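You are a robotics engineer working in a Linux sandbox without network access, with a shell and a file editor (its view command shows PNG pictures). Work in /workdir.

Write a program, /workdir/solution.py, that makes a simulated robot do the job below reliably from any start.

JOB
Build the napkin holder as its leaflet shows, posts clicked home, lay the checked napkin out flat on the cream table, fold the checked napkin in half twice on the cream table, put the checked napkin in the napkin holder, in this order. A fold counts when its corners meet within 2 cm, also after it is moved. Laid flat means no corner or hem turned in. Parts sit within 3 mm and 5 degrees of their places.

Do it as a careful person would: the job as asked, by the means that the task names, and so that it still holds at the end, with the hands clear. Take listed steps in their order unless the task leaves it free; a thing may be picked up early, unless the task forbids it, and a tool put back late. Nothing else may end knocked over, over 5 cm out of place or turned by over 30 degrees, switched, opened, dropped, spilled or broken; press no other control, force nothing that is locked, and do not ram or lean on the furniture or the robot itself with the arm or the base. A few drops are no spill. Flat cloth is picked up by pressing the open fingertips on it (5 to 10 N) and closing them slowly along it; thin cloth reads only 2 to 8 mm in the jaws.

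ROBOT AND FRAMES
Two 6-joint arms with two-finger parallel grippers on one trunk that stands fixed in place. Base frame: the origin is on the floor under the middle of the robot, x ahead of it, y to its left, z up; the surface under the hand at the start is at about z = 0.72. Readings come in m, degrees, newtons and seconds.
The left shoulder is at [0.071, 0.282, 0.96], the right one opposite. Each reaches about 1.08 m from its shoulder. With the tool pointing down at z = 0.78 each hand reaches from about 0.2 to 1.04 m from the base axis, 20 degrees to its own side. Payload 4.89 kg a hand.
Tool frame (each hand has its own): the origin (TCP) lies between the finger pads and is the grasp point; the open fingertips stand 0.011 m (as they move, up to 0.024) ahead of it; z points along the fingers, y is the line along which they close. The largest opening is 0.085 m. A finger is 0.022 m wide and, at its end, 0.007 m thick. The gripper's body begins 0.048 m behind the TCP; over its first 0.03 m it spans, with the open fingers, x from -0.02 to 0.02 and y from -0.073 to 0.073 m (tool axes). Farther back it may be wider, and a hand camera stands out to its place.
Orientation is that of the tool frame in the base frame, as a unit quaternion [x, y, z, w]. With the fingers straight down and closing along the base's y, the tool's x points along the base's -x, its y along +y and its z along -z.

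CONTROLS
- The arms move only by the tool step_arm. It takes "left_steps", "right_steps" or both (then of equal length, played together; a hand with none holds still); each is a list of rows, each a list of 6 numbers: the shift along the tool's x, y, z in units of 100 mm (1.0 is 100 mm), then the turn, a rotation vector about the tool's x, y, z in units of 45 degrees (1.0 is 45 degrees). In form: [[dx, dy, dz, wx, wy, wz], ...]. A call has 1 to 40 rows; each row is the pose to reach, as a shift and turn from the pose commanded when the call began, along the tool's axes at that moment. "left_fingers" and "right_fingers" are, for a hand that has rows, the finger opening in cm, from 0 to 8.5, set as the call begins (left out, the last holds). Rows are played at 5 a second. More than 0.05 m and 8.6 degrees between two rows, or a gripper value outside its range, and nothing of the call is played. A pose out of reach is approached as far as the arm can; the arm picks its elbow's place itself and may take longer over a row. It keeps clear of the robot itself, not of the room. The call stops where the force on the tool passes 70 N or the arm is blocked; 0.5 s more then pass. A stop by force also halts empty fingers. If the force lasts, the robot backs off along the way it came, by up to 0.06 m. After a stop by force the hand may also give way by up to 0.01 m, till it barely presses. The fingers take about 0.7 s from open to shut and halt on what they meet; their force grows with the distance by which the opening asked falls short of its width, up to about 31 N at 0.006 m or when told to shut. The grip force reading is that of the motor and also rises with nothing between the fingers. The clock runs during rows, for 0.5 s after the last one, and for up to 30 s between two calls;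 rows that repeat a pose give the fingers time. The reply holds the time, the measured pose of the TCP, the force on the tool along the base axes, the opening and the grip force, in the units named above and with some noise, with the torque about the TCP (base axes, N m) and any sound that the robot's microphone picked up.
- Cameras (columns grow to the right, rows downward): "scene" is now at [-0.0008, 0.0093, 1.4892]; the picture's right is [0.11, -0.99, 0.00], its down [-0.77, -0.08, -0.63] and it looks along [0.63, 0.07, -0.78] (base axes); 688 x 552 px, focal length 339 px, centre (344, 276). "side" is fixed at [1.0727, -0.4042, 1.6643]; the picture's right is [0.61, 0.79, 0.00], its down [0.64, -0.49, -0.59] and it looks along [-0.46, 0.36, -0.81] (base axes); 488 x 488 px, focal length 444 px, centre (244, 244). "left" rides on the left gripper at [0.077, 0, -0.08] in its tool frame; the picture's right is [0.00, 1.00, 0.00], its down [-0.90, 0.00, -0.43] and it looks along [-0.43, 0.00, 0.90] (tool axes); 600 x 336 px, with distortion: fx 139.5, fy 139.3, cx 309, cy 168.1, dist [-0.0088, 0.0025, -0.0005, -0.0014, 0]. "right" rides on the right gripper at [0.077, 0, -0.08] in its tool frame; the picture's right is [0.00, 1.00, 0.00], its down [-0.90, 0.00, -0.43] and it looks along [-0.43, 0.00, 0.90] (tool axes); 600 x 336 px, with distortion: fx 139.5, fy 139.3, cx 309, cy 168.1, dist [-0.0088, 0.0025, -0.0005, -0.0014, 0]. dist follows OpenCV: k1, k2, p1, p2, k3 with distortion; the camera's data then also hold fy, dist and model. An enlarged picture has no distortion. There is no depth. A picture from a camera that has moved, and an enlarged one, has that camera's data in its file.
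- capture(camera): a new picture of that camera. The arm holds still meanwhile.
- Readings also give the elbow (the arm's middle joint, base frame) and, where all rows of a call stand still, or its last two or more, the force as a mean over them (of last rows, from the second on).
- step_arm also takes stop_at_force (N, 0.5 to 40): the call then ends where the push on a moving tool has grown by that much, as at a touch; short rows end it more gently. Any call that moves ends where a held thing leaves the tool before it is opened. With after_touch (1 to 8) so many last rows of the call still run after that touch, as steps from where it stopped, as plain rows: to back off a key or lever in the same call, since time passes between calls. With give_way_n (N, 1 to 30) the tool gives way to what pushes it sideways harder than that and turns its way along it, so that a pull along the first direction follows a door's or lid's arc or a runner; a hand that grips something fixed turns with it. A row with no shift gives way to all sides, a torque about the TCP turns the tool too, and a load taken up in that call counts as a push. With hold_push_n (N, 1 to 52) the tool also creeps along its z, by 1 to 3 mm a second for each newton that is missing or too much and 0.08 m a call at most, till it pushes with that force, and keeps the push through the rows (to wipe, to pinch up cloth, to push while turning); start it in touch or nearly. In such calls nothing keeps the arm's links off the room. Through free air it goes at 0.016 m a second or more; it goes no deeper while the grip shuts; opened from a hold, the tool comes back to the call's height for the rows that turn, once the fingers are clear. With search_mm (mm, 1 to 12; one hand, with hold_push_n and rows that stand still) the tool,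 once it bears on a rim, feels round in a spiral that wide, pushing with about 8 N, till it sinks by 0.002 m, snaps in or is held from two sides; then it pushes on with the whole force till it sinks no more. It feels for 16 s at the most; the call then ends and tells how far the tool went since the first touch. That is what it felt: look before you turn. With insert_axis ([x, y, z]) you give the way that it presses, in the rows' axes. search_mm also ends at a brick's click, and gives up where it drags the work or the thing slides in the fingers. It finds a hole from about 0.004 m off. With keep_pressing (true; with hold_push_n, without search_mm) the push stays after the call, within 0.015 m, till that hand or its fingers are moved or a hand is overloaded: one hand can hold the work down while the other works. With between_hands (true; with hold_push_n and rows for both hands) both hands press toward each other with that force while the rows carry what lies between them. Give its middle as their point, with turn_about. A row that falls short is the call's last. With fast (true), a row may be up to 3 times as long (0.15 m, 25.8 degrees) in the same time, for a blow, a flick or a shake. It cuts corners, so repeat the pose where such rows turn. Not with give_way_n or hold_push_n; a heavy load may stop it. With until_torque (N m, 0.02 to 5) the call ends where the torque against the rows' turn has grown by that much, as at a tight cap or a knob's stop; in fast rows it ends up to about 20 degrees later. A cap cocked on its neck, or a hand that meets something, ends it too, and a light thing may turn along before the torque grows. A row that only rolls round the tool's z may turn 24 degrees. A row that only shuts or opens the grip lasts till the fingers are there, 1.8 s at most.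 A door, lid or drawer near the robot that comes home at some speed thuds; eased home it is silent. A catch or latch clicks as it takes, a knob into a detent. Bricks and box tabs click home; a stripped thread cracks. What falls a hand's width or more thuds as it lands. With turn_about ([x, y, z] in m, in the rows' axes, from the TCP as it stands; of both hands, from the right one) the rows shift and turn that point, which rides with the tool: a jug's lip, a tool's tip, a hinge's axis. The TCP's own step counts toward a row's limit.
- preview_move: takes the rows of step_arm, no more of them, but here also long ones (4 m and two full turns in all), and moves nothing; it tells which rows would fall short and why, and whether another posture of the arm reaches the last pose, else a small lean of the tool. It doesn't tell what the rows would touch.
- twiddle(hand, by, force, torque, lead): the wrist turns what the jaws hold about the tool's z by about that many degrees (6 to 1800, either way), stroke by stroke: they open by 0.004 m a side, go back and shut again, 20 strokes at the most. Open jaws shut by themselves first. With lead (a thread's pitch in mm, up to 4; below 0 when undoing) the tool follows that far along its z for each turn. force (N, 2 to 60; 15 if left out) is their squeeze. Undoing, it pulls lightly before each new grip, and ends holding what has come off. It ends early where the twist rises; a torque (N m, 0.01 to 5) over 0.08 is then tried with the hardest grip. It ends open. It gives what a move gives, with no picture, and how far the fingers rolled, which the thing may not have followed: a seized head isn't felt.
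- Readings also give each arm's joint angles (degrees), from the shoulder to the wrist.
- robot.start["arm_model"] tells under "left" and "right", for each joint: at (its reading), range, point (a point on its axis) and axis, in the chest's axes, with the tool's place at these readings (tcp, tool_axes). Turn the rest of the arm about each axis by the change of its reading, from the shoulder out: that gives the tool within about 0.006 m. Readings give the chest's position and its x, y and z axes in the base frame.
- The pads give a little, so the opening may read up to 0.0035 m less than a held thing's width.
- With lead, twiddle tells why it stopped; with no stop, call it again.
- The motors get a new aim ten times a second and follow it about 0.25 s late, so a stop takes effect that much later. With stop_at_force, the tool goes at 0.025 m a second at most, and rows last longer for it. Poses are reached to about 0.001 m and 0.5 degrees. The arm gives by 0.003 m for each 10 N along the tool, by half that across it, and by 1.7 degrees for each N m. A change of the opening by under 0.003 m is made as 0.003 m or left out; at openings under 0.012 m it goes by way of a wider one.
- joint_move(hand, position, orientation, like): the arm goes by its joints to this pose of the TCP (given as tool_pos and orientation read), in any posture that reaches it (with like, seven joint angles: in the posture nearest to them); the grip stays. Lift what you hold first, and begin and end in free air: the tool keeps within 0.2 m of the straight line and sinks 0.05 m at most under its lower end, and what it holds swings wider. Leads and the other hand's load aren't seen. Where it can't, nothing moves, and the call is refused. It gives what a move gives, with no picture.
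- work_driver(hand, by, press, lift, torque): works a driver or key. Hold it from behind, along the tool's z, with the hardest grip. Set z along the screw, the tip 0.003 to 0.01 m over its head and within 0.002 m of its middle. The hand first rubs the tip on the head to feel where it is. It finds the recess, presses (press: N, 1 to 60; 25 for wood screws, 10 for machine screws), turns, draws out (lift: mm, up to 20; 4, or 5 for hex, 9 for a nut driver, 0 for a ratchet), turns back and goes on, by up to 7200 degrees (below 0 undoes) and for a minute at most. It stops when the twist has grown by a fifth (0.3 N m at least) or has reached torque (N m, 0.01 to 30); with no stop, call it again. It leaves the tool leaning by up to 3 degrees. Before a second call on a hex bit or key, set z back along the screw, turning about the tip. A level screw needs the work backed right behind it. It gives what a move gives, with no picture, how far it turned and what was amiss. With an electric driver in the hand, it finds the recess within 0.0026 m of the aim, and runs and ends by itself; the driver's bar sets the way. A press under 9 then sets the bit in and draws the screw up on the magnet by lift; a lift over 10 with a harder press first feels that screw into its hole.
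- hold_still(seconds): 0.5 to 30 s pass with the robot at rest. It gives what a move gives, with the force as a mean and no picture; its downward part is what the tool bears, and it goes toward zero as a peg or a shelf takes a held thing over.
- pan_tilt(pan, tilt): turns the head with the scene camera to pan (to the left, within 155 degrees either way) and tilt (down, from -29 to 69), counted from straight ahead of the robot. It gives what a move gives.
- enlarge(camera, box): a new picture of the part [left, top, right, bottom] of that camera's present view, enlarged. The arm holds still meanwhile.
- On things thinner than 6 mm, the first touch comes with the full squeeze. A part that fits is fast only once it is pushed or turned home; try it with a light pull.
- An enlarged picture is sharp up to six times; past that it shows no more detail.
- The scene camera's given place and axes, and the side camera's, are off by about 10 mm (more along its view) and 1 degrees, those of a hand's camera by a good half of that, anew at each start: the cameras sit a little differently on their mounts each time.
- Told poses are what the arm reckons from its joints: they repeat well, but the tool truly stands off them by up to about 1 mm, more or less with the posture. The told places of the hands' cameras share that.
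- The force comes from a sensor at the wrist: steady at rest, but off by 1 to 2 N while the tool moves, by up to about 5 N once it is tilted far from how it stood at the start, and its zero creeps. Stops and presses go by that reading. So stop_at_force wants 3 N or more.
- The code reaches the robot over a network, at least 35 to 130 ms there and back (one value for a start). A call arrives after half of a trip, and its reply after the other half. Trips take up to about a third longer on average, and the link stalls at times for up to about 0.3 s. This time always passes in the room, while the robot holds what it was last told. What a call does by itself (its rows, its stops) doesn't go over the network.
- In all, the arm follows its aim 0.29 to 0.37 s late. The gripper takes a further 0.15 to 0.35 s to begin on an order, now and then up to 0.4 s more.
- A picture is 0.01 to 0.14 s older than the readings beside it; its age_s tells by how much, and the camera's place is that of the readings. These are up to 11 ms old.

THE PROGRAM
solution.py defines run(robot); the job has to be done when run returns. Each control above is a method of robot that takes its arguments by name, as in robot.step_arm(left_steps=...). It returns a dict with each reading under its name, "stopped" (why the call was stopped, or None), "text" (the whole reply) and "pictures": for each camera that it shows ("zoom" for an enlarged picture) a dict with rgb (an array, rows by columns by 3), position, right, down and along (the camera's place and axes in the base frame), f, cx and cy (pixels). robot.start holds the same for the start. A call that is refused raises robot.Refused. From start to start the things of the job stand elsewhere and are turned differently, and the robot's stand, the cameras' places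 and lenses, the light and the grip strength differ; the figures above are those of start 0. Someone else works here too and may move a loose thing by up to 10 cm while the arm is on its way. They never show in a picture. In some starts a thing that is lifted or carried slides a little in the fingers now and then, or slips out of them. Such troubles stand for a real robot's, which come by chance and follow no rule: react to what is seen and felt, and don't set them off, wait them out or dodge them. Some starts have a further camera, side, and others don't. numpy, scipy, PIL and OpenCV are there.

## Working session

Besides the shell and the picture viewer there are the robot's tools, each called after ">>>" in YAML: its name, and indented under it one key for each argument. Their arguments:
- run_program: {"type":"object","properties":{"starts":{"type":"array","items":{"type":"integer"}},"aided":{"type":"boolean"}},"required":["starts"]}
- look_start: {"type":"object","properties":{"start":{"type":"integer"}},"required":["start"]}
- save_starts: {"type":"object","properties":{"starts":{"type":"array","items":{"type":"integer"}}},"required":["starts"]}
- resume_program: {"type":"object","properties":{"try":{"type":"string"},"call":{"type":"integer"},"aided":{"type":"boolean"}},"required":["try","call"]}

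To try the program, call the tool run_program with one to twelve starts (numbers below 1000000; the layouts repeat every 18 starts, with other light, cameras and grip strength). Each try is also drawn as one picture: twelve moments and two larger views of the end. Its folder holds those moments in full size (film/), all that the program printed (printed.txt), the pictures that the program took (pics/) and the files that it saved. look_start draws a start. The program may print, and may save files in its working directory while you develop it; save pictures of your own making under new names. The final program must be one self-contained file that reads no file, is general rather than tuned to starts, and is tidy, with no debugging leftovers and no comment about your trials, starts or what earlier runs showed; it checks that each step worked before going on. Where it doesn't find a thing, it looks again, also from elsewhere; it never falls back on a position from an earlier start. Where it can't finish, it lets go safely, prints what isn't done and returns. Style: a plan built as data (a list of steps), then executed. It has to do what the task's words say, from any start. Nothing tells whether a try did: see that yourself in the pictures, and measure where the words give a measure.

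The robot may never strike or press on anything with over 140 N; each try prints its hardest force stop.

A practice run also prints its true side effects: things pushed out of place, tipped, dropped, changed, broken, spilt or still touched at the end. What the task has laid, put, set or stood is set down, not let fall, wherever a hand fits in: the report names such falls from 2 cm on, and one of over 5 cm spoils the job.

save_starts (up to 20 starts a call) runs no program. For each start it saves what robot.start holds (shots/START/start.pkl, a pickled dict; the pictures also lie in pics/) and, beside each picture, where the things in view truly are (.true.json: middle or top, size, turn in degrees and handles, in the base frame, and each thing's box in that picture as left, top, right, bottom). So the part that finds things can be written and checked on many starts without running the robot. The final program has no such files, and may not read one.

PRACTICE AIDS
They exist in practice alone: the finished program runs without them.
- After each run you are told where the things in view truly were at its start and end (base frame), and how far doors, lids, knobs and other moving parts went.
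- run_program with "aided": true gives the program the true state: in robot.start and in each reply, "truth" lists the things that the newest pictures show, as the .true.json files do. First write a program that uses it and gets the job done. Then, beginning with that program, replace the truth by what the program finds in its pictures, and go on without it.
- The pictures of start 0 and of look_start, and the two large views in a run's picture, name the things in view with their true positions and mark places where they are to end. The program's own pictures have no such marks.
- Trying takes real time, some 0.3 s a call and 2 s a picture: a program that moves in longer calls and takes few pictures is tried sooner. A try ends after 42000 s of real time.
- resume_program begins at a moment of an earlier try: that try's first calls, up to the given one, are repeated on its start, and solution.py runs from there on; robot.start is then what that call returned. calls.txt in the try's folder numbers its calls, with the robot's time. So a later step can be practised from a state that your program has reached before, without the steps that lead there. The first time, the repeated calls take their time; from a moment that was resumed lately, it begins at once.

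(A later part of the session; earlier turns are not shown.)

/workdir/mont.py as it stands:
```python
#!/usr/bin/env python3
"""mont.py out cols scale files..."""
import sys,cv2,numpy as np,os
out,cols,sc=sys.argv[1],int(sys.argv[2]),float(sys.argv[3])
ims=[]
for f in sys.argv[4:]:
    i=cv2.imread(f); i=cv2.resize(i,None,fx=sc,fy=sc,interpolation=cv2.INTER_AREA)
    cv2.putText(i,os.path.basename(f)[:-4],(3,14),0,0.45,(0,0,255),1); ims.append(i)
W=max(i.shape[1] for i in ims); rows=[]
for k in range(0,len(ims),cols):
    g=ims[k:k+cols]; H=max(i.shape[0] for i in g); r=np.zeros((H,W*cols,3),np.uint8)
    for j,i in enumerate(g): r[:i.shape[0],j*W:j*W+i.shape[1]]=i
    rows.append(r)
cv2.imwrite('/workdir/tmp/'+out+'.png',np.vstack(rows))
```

View /workdir/tmp/out.png

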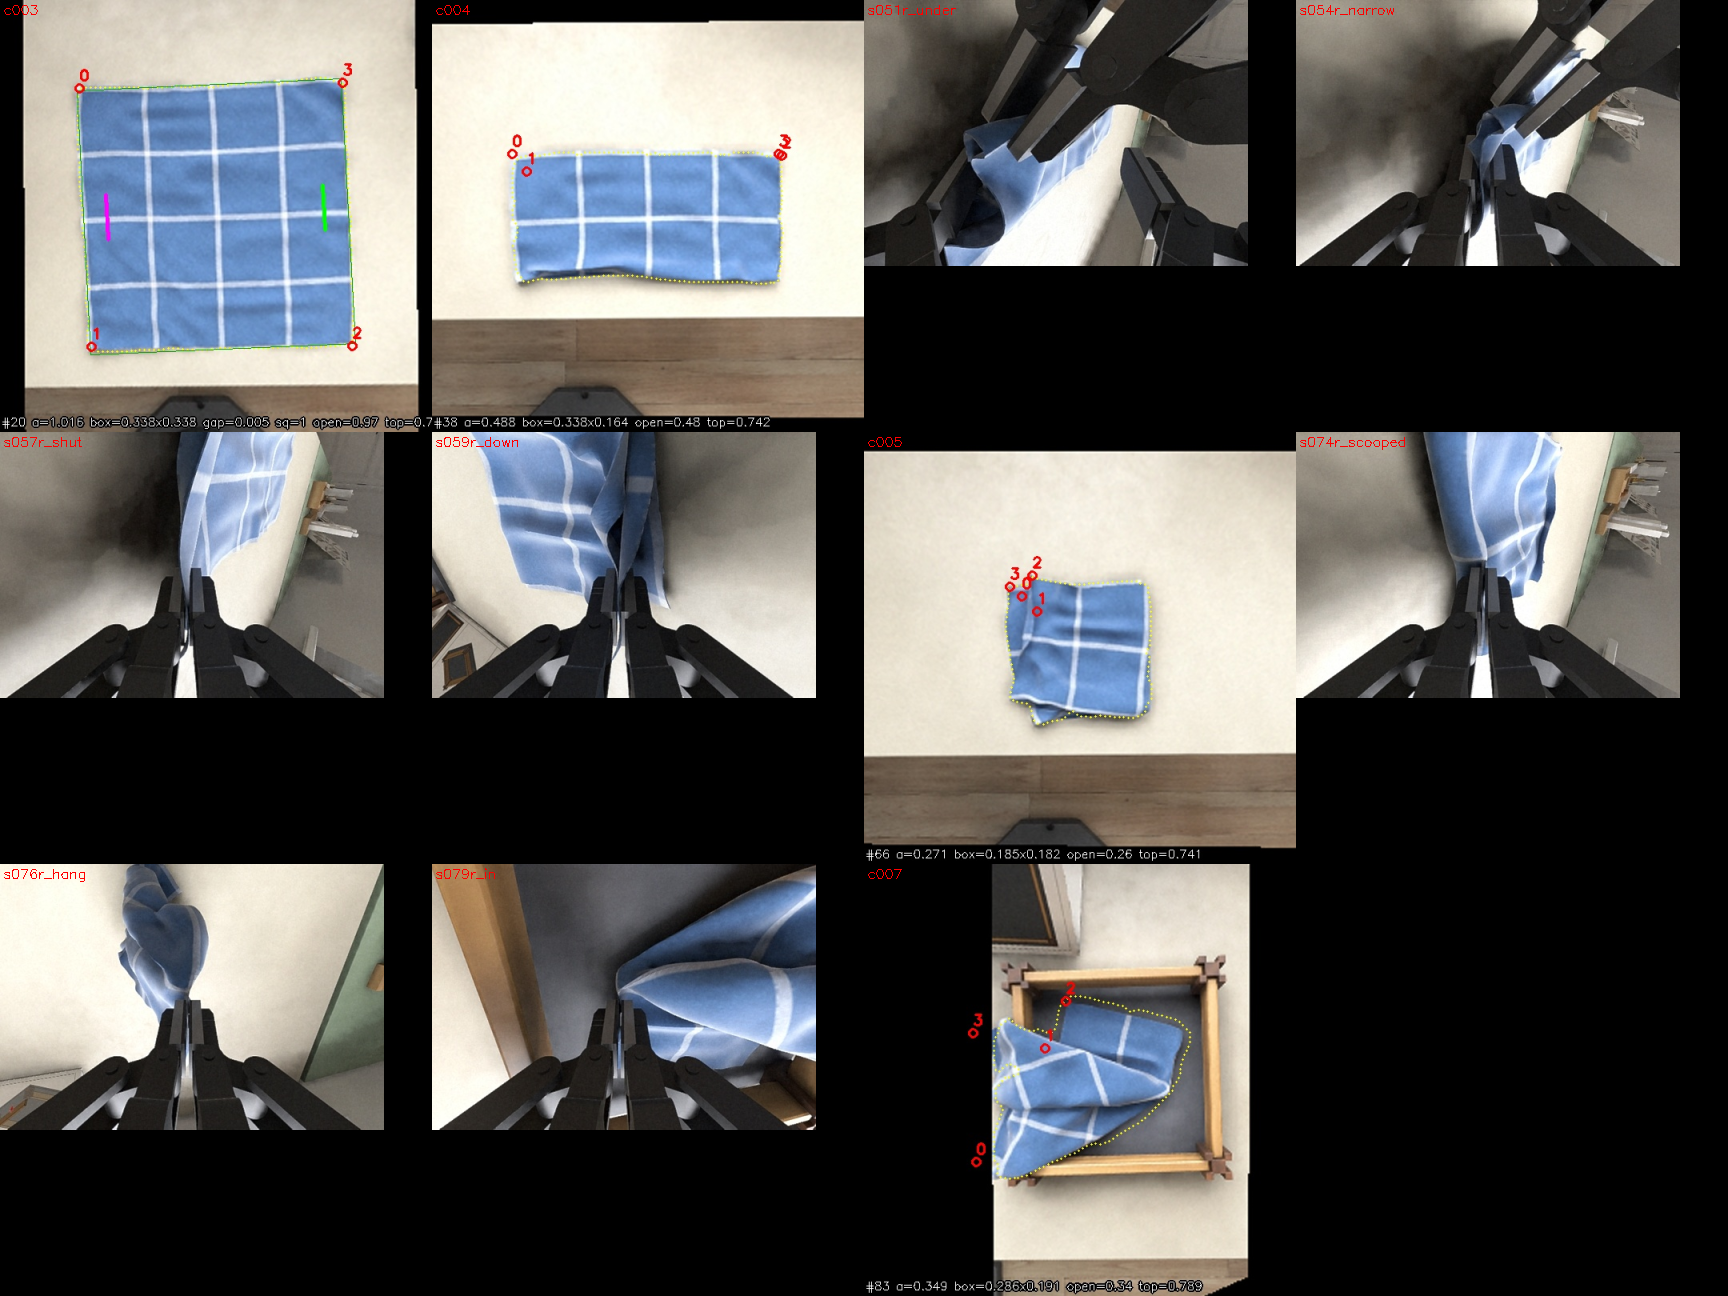

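```bash
cd /workdir; for r in 027 039 040 042 050 051; do d=$(ls -d runs/${r}_*|head -1); echo "== $d"; grep -E ">> " $d/log.txt | grep -v ">> pic" | cut -c7-200 | head -30; done; sed -n 1,79p src/e22.py
```

```text
== runs/027_start4
pinch [0.0032]
hang [[0.606, 0.089, 0.765], [0.596, 0.06, 0.771], [0.607, 0.038, 0.783], [0.613, 0.107, 0.794]] open 0.08 top 0.945 sides [0.031 0.027 0.07  0.035]
low [[0.605, 0.046, 0.721], [0.589, 0.036, 0.721], [0.586, 0.045, 0.75], [0.62, 0.065, 0.731]] open 0.24 top 0.762 sides [0.019 0.031 0.044 0.026]
top [[0.605, 0.046, 0.721], [0.589, 0.035, 0.721], [0.586, 0.043, 0.75], [0.62, 0.065, 0.731]] open 0.25 top 0.75 sides [0.019 0.03  0.045 0.026]
== runs/039_start28
cloth 1 #3 a=1.009 box=0.338x0.336 gap=0.006 sq=1 open=0.97 top=0.738  d=[323, 326, 329, 329, 469, 456] z=[9, 18, 1, 1]
fold [('l', [0.795, 0.127], -87, 0), ('r', [0.807, -0.144], 93, 0)]
pinch [0.0024, 0.0019]
cloth 2 #32 a=0.490 box=0.340x0.165 open=0.47 top=0.742  d=[28, 318, 7, 332, 338, 312] z=[5, 1, 4, 2]
== runs/040_start28
cloth 1 #3 a=1.008 box=0.338x0.335 gap=0.006 sq=1 open=0.97 top=0.738  d=[323, 326, 329, 329, 469, 456] z=[9, 18, 1, 1]
edge [0.586  0.0147 0.72  ]
fold [('l', [0.796, 0.127], -87, 0), ('r', [0.806, -0.144], 93, 0)]
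pinch [0.0024, 0.0019]
lean [26, 26]
cloth 2 #20 a=0.491 box=0.337x0.169 open=0.49 top=0.74  d=[25, 328, 21, 334, 347, 316] z=[1, 16, 1, 9]
fold [('r', [0.766, 0.012], 0, 0)]
pinch [0.0029]
cloth 3 #34 a=0.275 box=0.199x0.170 open=0.28 top=0.761  d=[48, 29, 9, 58, 66, 24] z=[1, 20, 2, 1]
== runs/042_start28
cloth 1 #3 a=1.008 box=0.338x0.335 gap=0.006 sq=1 open=0.97 top=0.738  d=[323, 326, 329, 329, 469, 456] z=[9, 18, 1, 1]
reset [('l', [0.661, 0.12], 48, 0)]
reset [('l', [0.937, 0.131], -42, 15)]
cloth 2 #23 a=0.978 box=0.336x0.333 gap=0.038 sq=1 open=0.94 top=0.742  d=[302, 296, 327, 322, 463, 416] z=[1, 1, 1, 1]
fold [('l', [0.803, 0.128], -86, 0), ('r', [0.812, -0.143], 93, 0)]
pinch [0.0019, 0.0024]
tight [(0.0019, 28.0), (0.0024, 5.4)]
half 0.13485768560190958 0.14168118748219985
cloth 3 #45 a=0.495 box=0.339x0.167 open=0.48 top=0.742  d=[19, 317, 2, 326, 328, 315] z=[2, 3, 4, 5]
options [(np.float64(0.03966710659500888), [12, 63], 'left'), (np.float64(0.04249318690307308), [3, 64], 'right')]
fold [('l', [0.805, 0.016], 179, 15), ('r', [0.672, 0.018], -1, 15)]
tight [(0.0064, 9.7), (0.004, 8.9)]
cloth 4 #73 a=0.263 box=0.184x0.175 open=0.26 top=0.76  d=[23, 12, 13, 47, 35, 25] z=[1, 3, 1, 0]
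== runs/050_start28
holder [-0.8923  0.4124] 1.0 0.94
holder [-1.4885  1.5447] 1.9 0.91
press -0.1
press -0.2
cloth 3 #20 a=1.013 box=0.338x0.336 gap=0.005 sq=1 open=0.97 top=0.738  d=[323, 326, 329, 329, 469, 456] z=[9, 18, 1, 1]
true [[0.961, 0.162, 0.009], [0.638, 0.147, 0.018], [0.639, -0.179, 0.001], [0.968, -0.167, 0.001]]
fold [('l', [0.8, 0.127], -87, 0), ('r', [0.812, -0.143], 93, 0)]
pinch [0.0029, 0.004]
tight [(0.0029, 5.3), (0.004, 3.1)]
span 0.13530289156352318 0.14328231956443527
cloth 4 #39 a=0.510 box=0.353x0.169 open=0.51 top=0.739  d=[35, 332, 19, 334, 353, 313] z=[11, 1, 4, 3]
true [[0.779, 0.025, 0.011], [0.805, 0.004, 0.001], [0.792, -0.328, 0.004], [0.794, -0.309, 0.003]]
corners [[0.6306, -0.3185, 0.72], [0.6398, 0.0208, 0.72], [0.8051, 0.0248, 0.72], [0.7935, -0.3285, 0.72]]
pinch [0.0104]
tight [(0.0104, 27.7)]
tight [(0.0, 22.1)]
== runs/051_start28
holder [-0.7589  0.3878] 1.0 0.94
holder [-1.5168  1.6848] 1.8 0.91
press -0.4
press -0.3
cloth 3 #20 a=1.014 box=0.338x0.336 gap=0.005 sq=1 open=0.97 top=0.738  d=[323, 326, 329, 329, 469, 456] z=[9, 18, 1, 1]
true [[0.961, 0.162, 0.009], [0.638, 0.147, 0.018], [0.639, -0.179, 0.001], [0.968, -0.167, 0.001]]
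fold [('l', [0.8, 0.127], -87, 0), ('r', [0.812, -0.143], 93, 0)]
pinch [0.0024, 0.0019]
tight [(0.0024, 18.7), (0.0019, 22.3)]
span 0.13484914013274 0.13893025929930158
cloth 4 #37 a=0.476 box=0.341x0.166 open=0.47 top=0.752  d=[17, 334, 5, 332, 337, 329] z=[4, 1, 4, 4]
true [[0.794, 0.017, 0.004], [0.778, 0.014, 0.001], [0.787, -0.32, 0.004], [0.788, -0.315, 0.004]]
corners [[0.6296, -0.3188, 0.72], [0.6359, 0.0202, 0.72], [0.7948, 0.0217, 0.72], [0.7964, -0.3215, 0.72]]
pinch [0.0091]
tight [(0.0091, 24.5)]
tight [(0.0, 22.4)]
true [[0.795, 0.009, 0.004], [0.779, 0.006, 0.001], [0.781, -0.326, 0.003], [0.783, -0.321, 0.003]]
in tool [[-65.0, 148.0, 263.0], [-48.0, 146.0, 265.0], [2.0, -41.0, -5.0], [-1.0, -38.0, -2.0]]
def shots(bench, tag, hands=HANDS, box=(235, 120, 385, 260)):
    for h in hands:
        pic = bench.rig.call('enlarge', camera=h, box=list(box))['pictures']['zoom']
        cv2.imwrite(f's{bench.rig.n:03d}{h[0]}_{tag}.png', pic['rgb'][:, 100:-100, ::-1])
def tight(bench, hands):
    for _ in range(4):
        if all(bench.rig.state[h + '_gripper_force'] > 12 for h in hands): break
        bench.rig.stay(hands, 2, hold_push_n=6)
    note('tight', [(bench.rig.opening(h), bench.rig.state[h + '_gripper_force']) for h in hands])
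def reset(bench, napkin, corner, hand):
    rig = bench.rig; out = unit(corner - napkin.corners.mean(0))
    point = corner - out * (0.014 + 0.0275)
    tool = contacts(bench, hand, point, out, 0, 0.055)[0][1]
    dbg_plan('reset', {hand: tool})
    bench.take_over(hand); bench.travel(hand, shifted(tool, UP * 0.06), fingers=0.055)
    press_on(bench, {hand: tool})
    rig.nudge(hand, -out * 0.021, speed=0.015, fingers=0.013, hold_push_n=6)
    shots(bench, 'arch', [hand])
    rig.nudge(hand, out * 0.0355, speed=0.015, fingers=0.084, hold_push_n=6)
    rig.nudge(hand, UP * 0.06, speed=0.12)
def fold1(bench, napkin, offset=0.005):
    rig = bench.rig; way = -AHEAD
    tools = {h: shifted(t, -way * offset) for h, t in fold_line(bench, napkin).items()}; hands = list(tools)
    middle = handy(bench, 0.06) + AHEAD * 0.02
    dbg_plan('fold', tools)
    hover(bench, tools, FOLD_BITE)
    pinch(bench, tools, {hand: np.zeros(3) for hand in hands}); tight(bench, hands)
    start, half, bearing = held_line(bench, hands)
    yaws = {hand: rig.arms[hand].yaw(tools[hand]) for hand in hands}
    carry(bench, [abreast(bench, start + UP * 0.18, half, bearing, {hand: facing(yaw) for hand, yaw in yaws.items()})], 0.12)
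    rig.follow({hand: [shifted(rig.tool(hand), direction(bearing) * side * 0.012)] for hand, side in SIDES.items()}, speed=0.02, stop_at_force=3)
    note('half', half, held_line(bench, hands)[1]); half = held_line(bench, hands)[1]
    snap(rig, 'scene', start + UP * 0.1, 0.2, 'hang')
    axes = {hand: facing(yaw + wrap(heading(way) + 90 - yaw, 180)) for hand, yaw in yaws.items()}
    carry(bench, [abreast(bench, middle + way * s + UP * z, half, 90, {hand: leaning(way, lean) @ axes[hand] for hand in hands}) for s, z, lean in SHALLOW], 0.1)
    release(bench, hands, 0.02, way * 0.035 + UP * 0.02, way * 0.05 + UP * 0.1)
    bench.napkin = middle
    return see_napkin(bench)
def fold2(bench, napkin, tilt=15):
    rig = bench.rig
    middle, long, short = napkin.box(); out = unit(short) * np.sign(short[0]); way = -LEFT
    def rim(d):
        s = np.arange(0, 0.15, 0.001); return middle + d * s[np.argmax(napkin.depth(middle + np.outer(s, d)) < 0)]
    far, near = at_height(rim(out) - out * 0.005, TABLE), at_height(rim(-out) + out * 0.008, TABLE)
    def tool(p, d, t=tilt):
        axes = facing(heading(-d), t)
        return touching(p - d * 0.011 * np.cos(np.radians(t)), axes, FOLD_BITE)
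    options = []
    for a, b in (HANDS, HANDS[::-1]):
        tools = {a: tool(far, out), b: tool(near, -out)}
        options.append((apart(bench, tools), [round(rig.arms[h].margin(t)) for h, t in tools.items()], a, tools))
    note('options', [o[:3] for o in options])
    _, _, first, tools = max(options, key=lambda o: o[0] + min(0, min(o[1]) - 8))
    tools = {h: tools[h] for h in HANDS}; hands = list(HANDS)
    dbg_plan('fold', tools)
    hover(bench, tools, FOLD_BITE)
    press_on(bench, tools); shots(bench, 'on')
    rig.stay(hands, 2, fingers=0, hold_push_n=6); tight(bench, hands)
    start = held_line(bench, hands)[0]; here = {h: rig.tool(h) for h in hands}
    shots(bench, 'shut')
    carry(bench, [{h: shifted(here[h], UP * 0.18) for h in hands}], 0.1)
    shots(bench, 'up'); snap(rig, 'scene', start + UP * 0.1, 0.2, 'hang')
    def stop(s, z, lean):
        return {h: pose(fingertips0[h] + way * s + UP * z, leaning(way, lean)) @ shifted(here[h], -fingertips0[h]) for h in hands}
    fingertips0 = {h: apply(here[h], UP * TIP) for h in hands}
    carry(bench, [stop(s + 0.04, z, lean) for s, z, lean in SHALLOW], 0.1)
    release(bench, hands, 0.02, way * 0.035 + UP * 0.02, way * 0.05 + UP * 0.1)
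    for h in hands: rig.nudge(h, LEFT * SIDES[h] * 0.05 + UP * 0.05 + out * (0.05 if h == first else -0.05))
    bench.napkin = start + way * 0.04
    return see_napkin(bench)
SHALLOW = ((-0.2, 0.18, 0), (-0.185, 0.15, 0), (-0.065, 0.112, 0), (0.02, 0.028, 20), (0.05, 0.008, 35))
def run(robot):
    bench = revive(robot, *{28: ('032_start28', 74), 32: ('032_start32', 72)}[START])
    napkin = see_napkin(bench)
    for c in napkin.corners:
        if c[1] > napkin.middle[1]: reset(bench, napkin, c, 'left')
    napkin = see_napkin(bench)
    napkin = fold1(bench, napkin)
    fold2(bench, napkin)
```

```bash
cd /workdir && grep -hE "cloth [0-9]+ .*a=(0\.9[4-9]|1\.0)" runs/03[2-6]_*/log.txt | cut -c7-200 | head -40; for r in 030 031 043 044 045 046; do d=$(ls -d runs/${r}_*|head -1); echo "== $d"; grep -E ">> " $d/log.txt | grep -v ">> pic" | cut -c7-200 | head -14; done; sed -n 1,40p src/page.py
```

```text
cloth 86 #1191 a=0.996 box=0.337x0.335 gap=0.027 sq=1 open=0.93 top=0.735  d=[301, 312, 314, 313, 469, 406] z=[3, 1, 3, 1]
cloth 87 #1205 a=0.995 box=0.338x0.333 gap=0.025 sq=1 open=0.94 top=0.732  d=[305, 307, 316, 317, 467, 412] z=[1, 1, 3, 1]
cloth 72 #464 a=0.964 box=0.334x0.332 gap=0.051 sq=1 open=0.9 top=0.749  d=[249, 320, 278, 213, 375, 366] z=[29, 23, 1, 9]
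cloth 73 #504 a=1.013 box=0.336x0.332 gap=0.028 sq=1 open=0.95 top=0.743  d=[323, 326, 297, 312, 470, 417] z=[9, 18, 1, 22]
cloth 74 #514 a=1.032 box=0.338x0.337 gap=0.003 sq=1 open=0.97 top=0.738  d=[323, 326, 329, 329, 469, 456] z=[9, 18, 1, 1]
cloth 75 #517 a=1.020 box=0.336x0.334 gap=0.005 sq=1 open=0.97 top=0.738  d=[323, 326, 329, 329, 469, 456] z=[9, 18, 1, 1]
cloth 61 #371 a=0.951 box=0.334x0.330 gap=0.020 sq=1 open=0.91 top=0.74  d=[295, 335, 319, 309, 451, 436] z=[-17, 3, 1, 9]
cloth 62 #392 a=1.020 box=0.334x0.333 gap=0.016 sq=1 open=0.98 top=0.731  d=[324, 329, 331, 321, 457, 464] z=[-19, 3, 1, 10]
cloth 63 #402 a=1.012 box=0.336x0.332 gap=0.024 sq=1 open=0.97 top=0.73  d=[322, 327, 328, 318, 451, 461] z=[-33, 3, 1, 10]
cloth 65 #462 a=1.029 box=0.337x0.337 gap=0.014 sq=1 open=0.97 top=0.73  d=[317, 317, 332, 335, 468, 451] z=[8, 9, 1, 1]
cloth 66 #470 a=1.029 box=0.336x0.336 gap=0.010 sq=1 open=0.99 top=0.729  d=[321, 318, 331, 334, 468, 454] z=[8, 8, 1, 1]
cloth 67 #472 a=1.028 box=0.336x0.336 gap=0.012 sq=1 open=0.99 top=0.729  d=[321, 318, 331, 334, 468, 454] z=[8, 8, 1, 1]
cloth 68 #474 a=1.030 box=0.337x0.336 gap=0.011 sq=1 open=0.99 top=0.729  d=[321, 318, 331, 334, 468, 454] z=[8, 8, 1, 1]
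cloth 69 #502 a=1.025 box=0.338x0.336 gap=0.015 sq=1 open=0.98 top=0.729  d=[319, 324, 337, 333, 477, 450] z=[1, 7, 1, 1]
cloth 70 #512 a=1.033 box=0.338x0.338 gap=0.013 sq=1 open=1.0 top=0.729  d=[323, 322, 336, 336, 477, 455] z=[1, 7, 1, 1]
cloth 71 #522 a=1.034 box=0.338x0.338 gap=0.011 sq=1 open=1.0 top=0.729  d=[323, 323, 336, 336, 477, 455] z=[1, 7, 1, 1]
cloth 72 #525 a=1.035 box=0.340x0.337 gap=0.012 sq=1 open=1.0 top=0.729  d=[323, 323, 336, 336, 477, 455] z=[1, 7, 1, 1]
cloth 93 #863 a=0.970 box=0.330x0.328 gap=0.019 sq=1 open=0.9 top=0.74  d=[289, 308, 319, 308, 432, 433] z=[20, 1, 1, 17]
cloth 94 #889 a=1.000 box=0.339x0.330 gap=0.008 sq=1 open=0.94 top=0.737  d=[319, 325, 320, 325, 464, 447] z=[15, 1, 1, 17]
cloth 95 #891 a=1.001 box=0.340x0.331 gap=0.007 sq=1 open=0.94 top=0.737  d=[319, 325, 320, 325, 464, 447] z=[15, 1, 1, 17]
== runs/030_start4
pinch [0.0025, 0.0014]
span 0.23300087982666504 [-0.7 -0.9 -0.3] [-0.8  0.2 -0.5]
hang [[0.366, 0.226, 0.827], [0.421, -0.064, 0.795], [0.401, -0.044, 1.061], [0.42, 0.188, 1.056]] open 0.13 top 1.088 sides [0.297 0.267 0.233 0.238]
top [[0.54, 0.214, 0.721], [0.492, -0.027, 0.721], [0.818, -0.074, 0.721], [0.841, 0.243, 0.732]] open 0.9 top 0.746 sides [0.246 0.329 0.318 0.303]
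== runs/031_start4
[ 0.0011  0.0008 -0.0006] [0.3 0.6 1.2]
under [[0.605, 0.046, 0.721], [0.589, 0.035, 0.721], [0.586, 0.043, 0.75], [0.62, 0.065, 0.731]] open 0.25 top 0.75 sides [0.019 0.03  0.045 0.026]
0.0029
shut [[0.605, 0.046, 0.721], [0.589, 0.031, 0.721], [0.588, 0.038, 0.748], [0.62, 0.065, 0.731]] open 0.24 top 0.756 sides [0.022 0.028 0.045 0.026]
hang [[0.606, 0.087, 0.754], [0.588, 0.077, 0.757], [0.584, 0.057, 0.768], [0.614, 0.081, 0.78]] open 0.06 top 0.931 sides [0.021 0.023 0.04  0.028]
top [[0.599, 0.036, 0.721], [0.59, 0.045, 0.72], [0.587, 0.033, 0.748], [0.611, 0.071, 0.73]] open 0.25 top 0.752 sides [0.013 0.031 0.048 0.038]
== runs/043_start28
cloth 1 #3 a=1.009 box=0.338x0.336 gap=0.006 sq=1 open=0.97 top=0.738  d=[323, 326, 329, 329, 469, 456] z=[9, 18, 1, 1]
fold [('l', [0.937, -0.002], 3, 28), ('r', [0.667, -0.016], 3, 26)]
pinch [0.0024, 0.0019]
tight [(0.0024, 27.9), (0.0019, 27.5)]
cloth 2 #20 a=0.484 box=0.340x0.156 open=0.46 top=0.734  d=[327, 7, 328, 6, 334, 321] z=[1, 1, 1, 3]
table 0.9
tight [(0.0016, 27.8)]
table -5.0
tight [(0.0136, 28.0)]
== runs/044_start28
cloth 1 #3 a=1.008 box=0.338x0.335 gap=0.006 sq=1 open=0.97 top=0.738  d=[323, 326, 329, 329, 469, 456] z=[9, 18, 1, 1]
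fold [('l', [0.937, -0.001], 3, 28), ('r', [0.667, -0.016], 3, 26)]
pinch [0.0024, 0.0024]
tight [(0.0024, 11.0), (0.0024, 27.9)]
cloth 2 #23 a=0.292 box=0.332x0.122 open=0.29 top=0.761 CUT d=[281, 40, 275, 88, 319, 243] z=[5, 1, 1, 1]
cloth 3 #26 a=0.292 box=0.337x0.120 open=0.29 top=0.761  d=[281, 40, 275, 88, 319, 243] z=[5, 1, 1, 1]
tight [(0.0016, 27.8)]
tight [(0.0029, 9.4)]
cloth 4 #63 a=0.252 box=0.237x0.171 open=0.25 top=0.762  d=[177, 234, 148, 112, 75, 96] z=[6, 6, 5, 1]
== runs/045_start28
cloth 1 #3 a=1.008 box=0.338x0.335 gap=0.006 sq=1 open=0.97 top=0.738  d=[323, 326, 329, 329, 469, 456] z=[9, 18, 1, 1]
fold [('l', [0.937, -0.001], 3, 28), ('r', [0.667, -0.016], 3, 26)]
pinch [0.0024, 0.0019]
tight [(0.0024, 28.5), (0.0019, 27.3)]
cloth 2 #20 a=0.477 box=0.340x0.157 open=0.48 top=0.748  d=[328, 10, 329, 8, 337, 320] z=[1, 2, 1, 2]
tight [(0.0019, 27.5)]
tight [(0.0, 22.7)]
== runs/046_start28
cloth 1 #3 a=1.010 box=0.338x0.336 gap=0.006 sq=1 open=0.97 top=0.738  d=[323, 326, 329, 329, 469, 456] z=[9, 18, 1, 1]
fold [('l', [0.937, -0.001], 3, 28), ('r', [0.667, -0.016], 3, 26)]
pinch [0.0019, 0.0024]
tight [(0.0019, 27.9), (0.0024, 28.2)]
cloth 2 #20 a=0.505 box=0.339x0.170 open=0.49 top=0.74  d=[326, 12, 329, 9, 338, 317] z=[1, 1, 1, 2]
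tight [(0.0, 20.4)]
tight [(0.0016, 27.9)]
def shots(bench, tag, hands=HANDS, box=(195, 90, 425, 280)):
    for h in hands:
        pic = bench.rig.call('enlarge', camera=h, box=list(box))['pictures']['zoom']
        cv2.imwrite(f's{bench.rig.n:03d}{h[0]}_{tag}.png', pic['rgb'][:, 60:-60, ::-1])
def tight(bench, hands, **k):
    for _ in range(3):
        if all(bench.rig.state[h + '_gripper_force'] > 12 for h in hands): break
        bench.rig.stay(hands, 2, **k)
    note('tight', [(bench.rig.opening(h), bench.rig.state[h + '_gripper_force']) for h in hands])
SLIDE = 0.04
def beak(tip, into, opening=SLIDE, side=1, lean=55, height=0.002):
    axes = leaning(-into, lean) @ facing(heading(into) + 90 * side)
    low = axes[:, 1] * -np.sign(axes[2, 1])
    return pose(at_height(tip, TABLE + height) - low * (opening / 2 + 0.007) - axes[:, 2] * tip_reach(opening), axes)
def page(start, tip, way, end_lean=None, rise=0.0, skew=0.0, rest=0.006, count=20, height=0.115):
    "stops from the shut start pose to the mirrored one with its fingertips over `tip`"
    swing, yaw = swing_and_yaw(start[:3, :3]); first = apply(start, UP * TIP)
    theta = wrap(heading(start[:3, 2]) - heading(way))
    lean = np.degrees(norm(swing)) if end_lean is None else end_lean
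    end = leaning(way, -rise) @ leaning(-direction(heading(way) + 180 - theta + skew), lean) @ facing(yaw - 2 * theta + skew)
    swing2, yaw2 = swing_and_yaw(end); yaw2 = yaw - 2 * theta + wrap(yaw2 - yaw + 2 * theta)
    last = apply(touching(at_height(tip, TABLE + rest), end), UP * TIP)
    stops = []
    for s in np.arange(1, count + 1) / count:
        axes = rotation(swing + s * (swing2 - swing)) @ facing(yaw + s * (yaw2 - yaw))
        stops.append(pose(first + (last - first) * (1 - np.cos(np.pi * s)) / 2 + UP * height * np.sin(np.pi * s) - axes[:, 2] * TIP, axes))
    return stops
def named(corners):
    "near left, far left, far right, near right"
    c = corners - corners.mean(0); return [at_height(corners[np.argmax(c @ vec(x, y, 0))], TABLE) for x, y in ((-1, 1), (1, 1), (1, -1), (-1, -1))]
def apart2(bench, tools, openings):
    balls = []
    for hand, tool in tools.items():
        own, joints = hand_balls(openings[hand]), bench.rig.arms[hand].solve(tool)[1]
        links = np.linspace(joints[:-1], joints[1:], 5).reshape(-1, 3)
        balls.append(np.r_[np.c_[apply(tool, own[:, :3]), own[:, 3]], np.c_[links, np.full(len(links), 0.06)]])
    first, second = balls[0][:, None], balls[1]
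    return (np.linalg.norm((first - second)[..., :3], axis=2) - (first + second)[..., 3]).min()
class First:
    def __init__(s, corners, rise=25, tilt=20, skew=45, twist=12):
```

```bash
cd /workdir && ./mont.py out 4 0.8 $(ls -tr runs/042_start28/c00[34].jpg runs/042_start28/s*.png)
```

```text
(no output)
```

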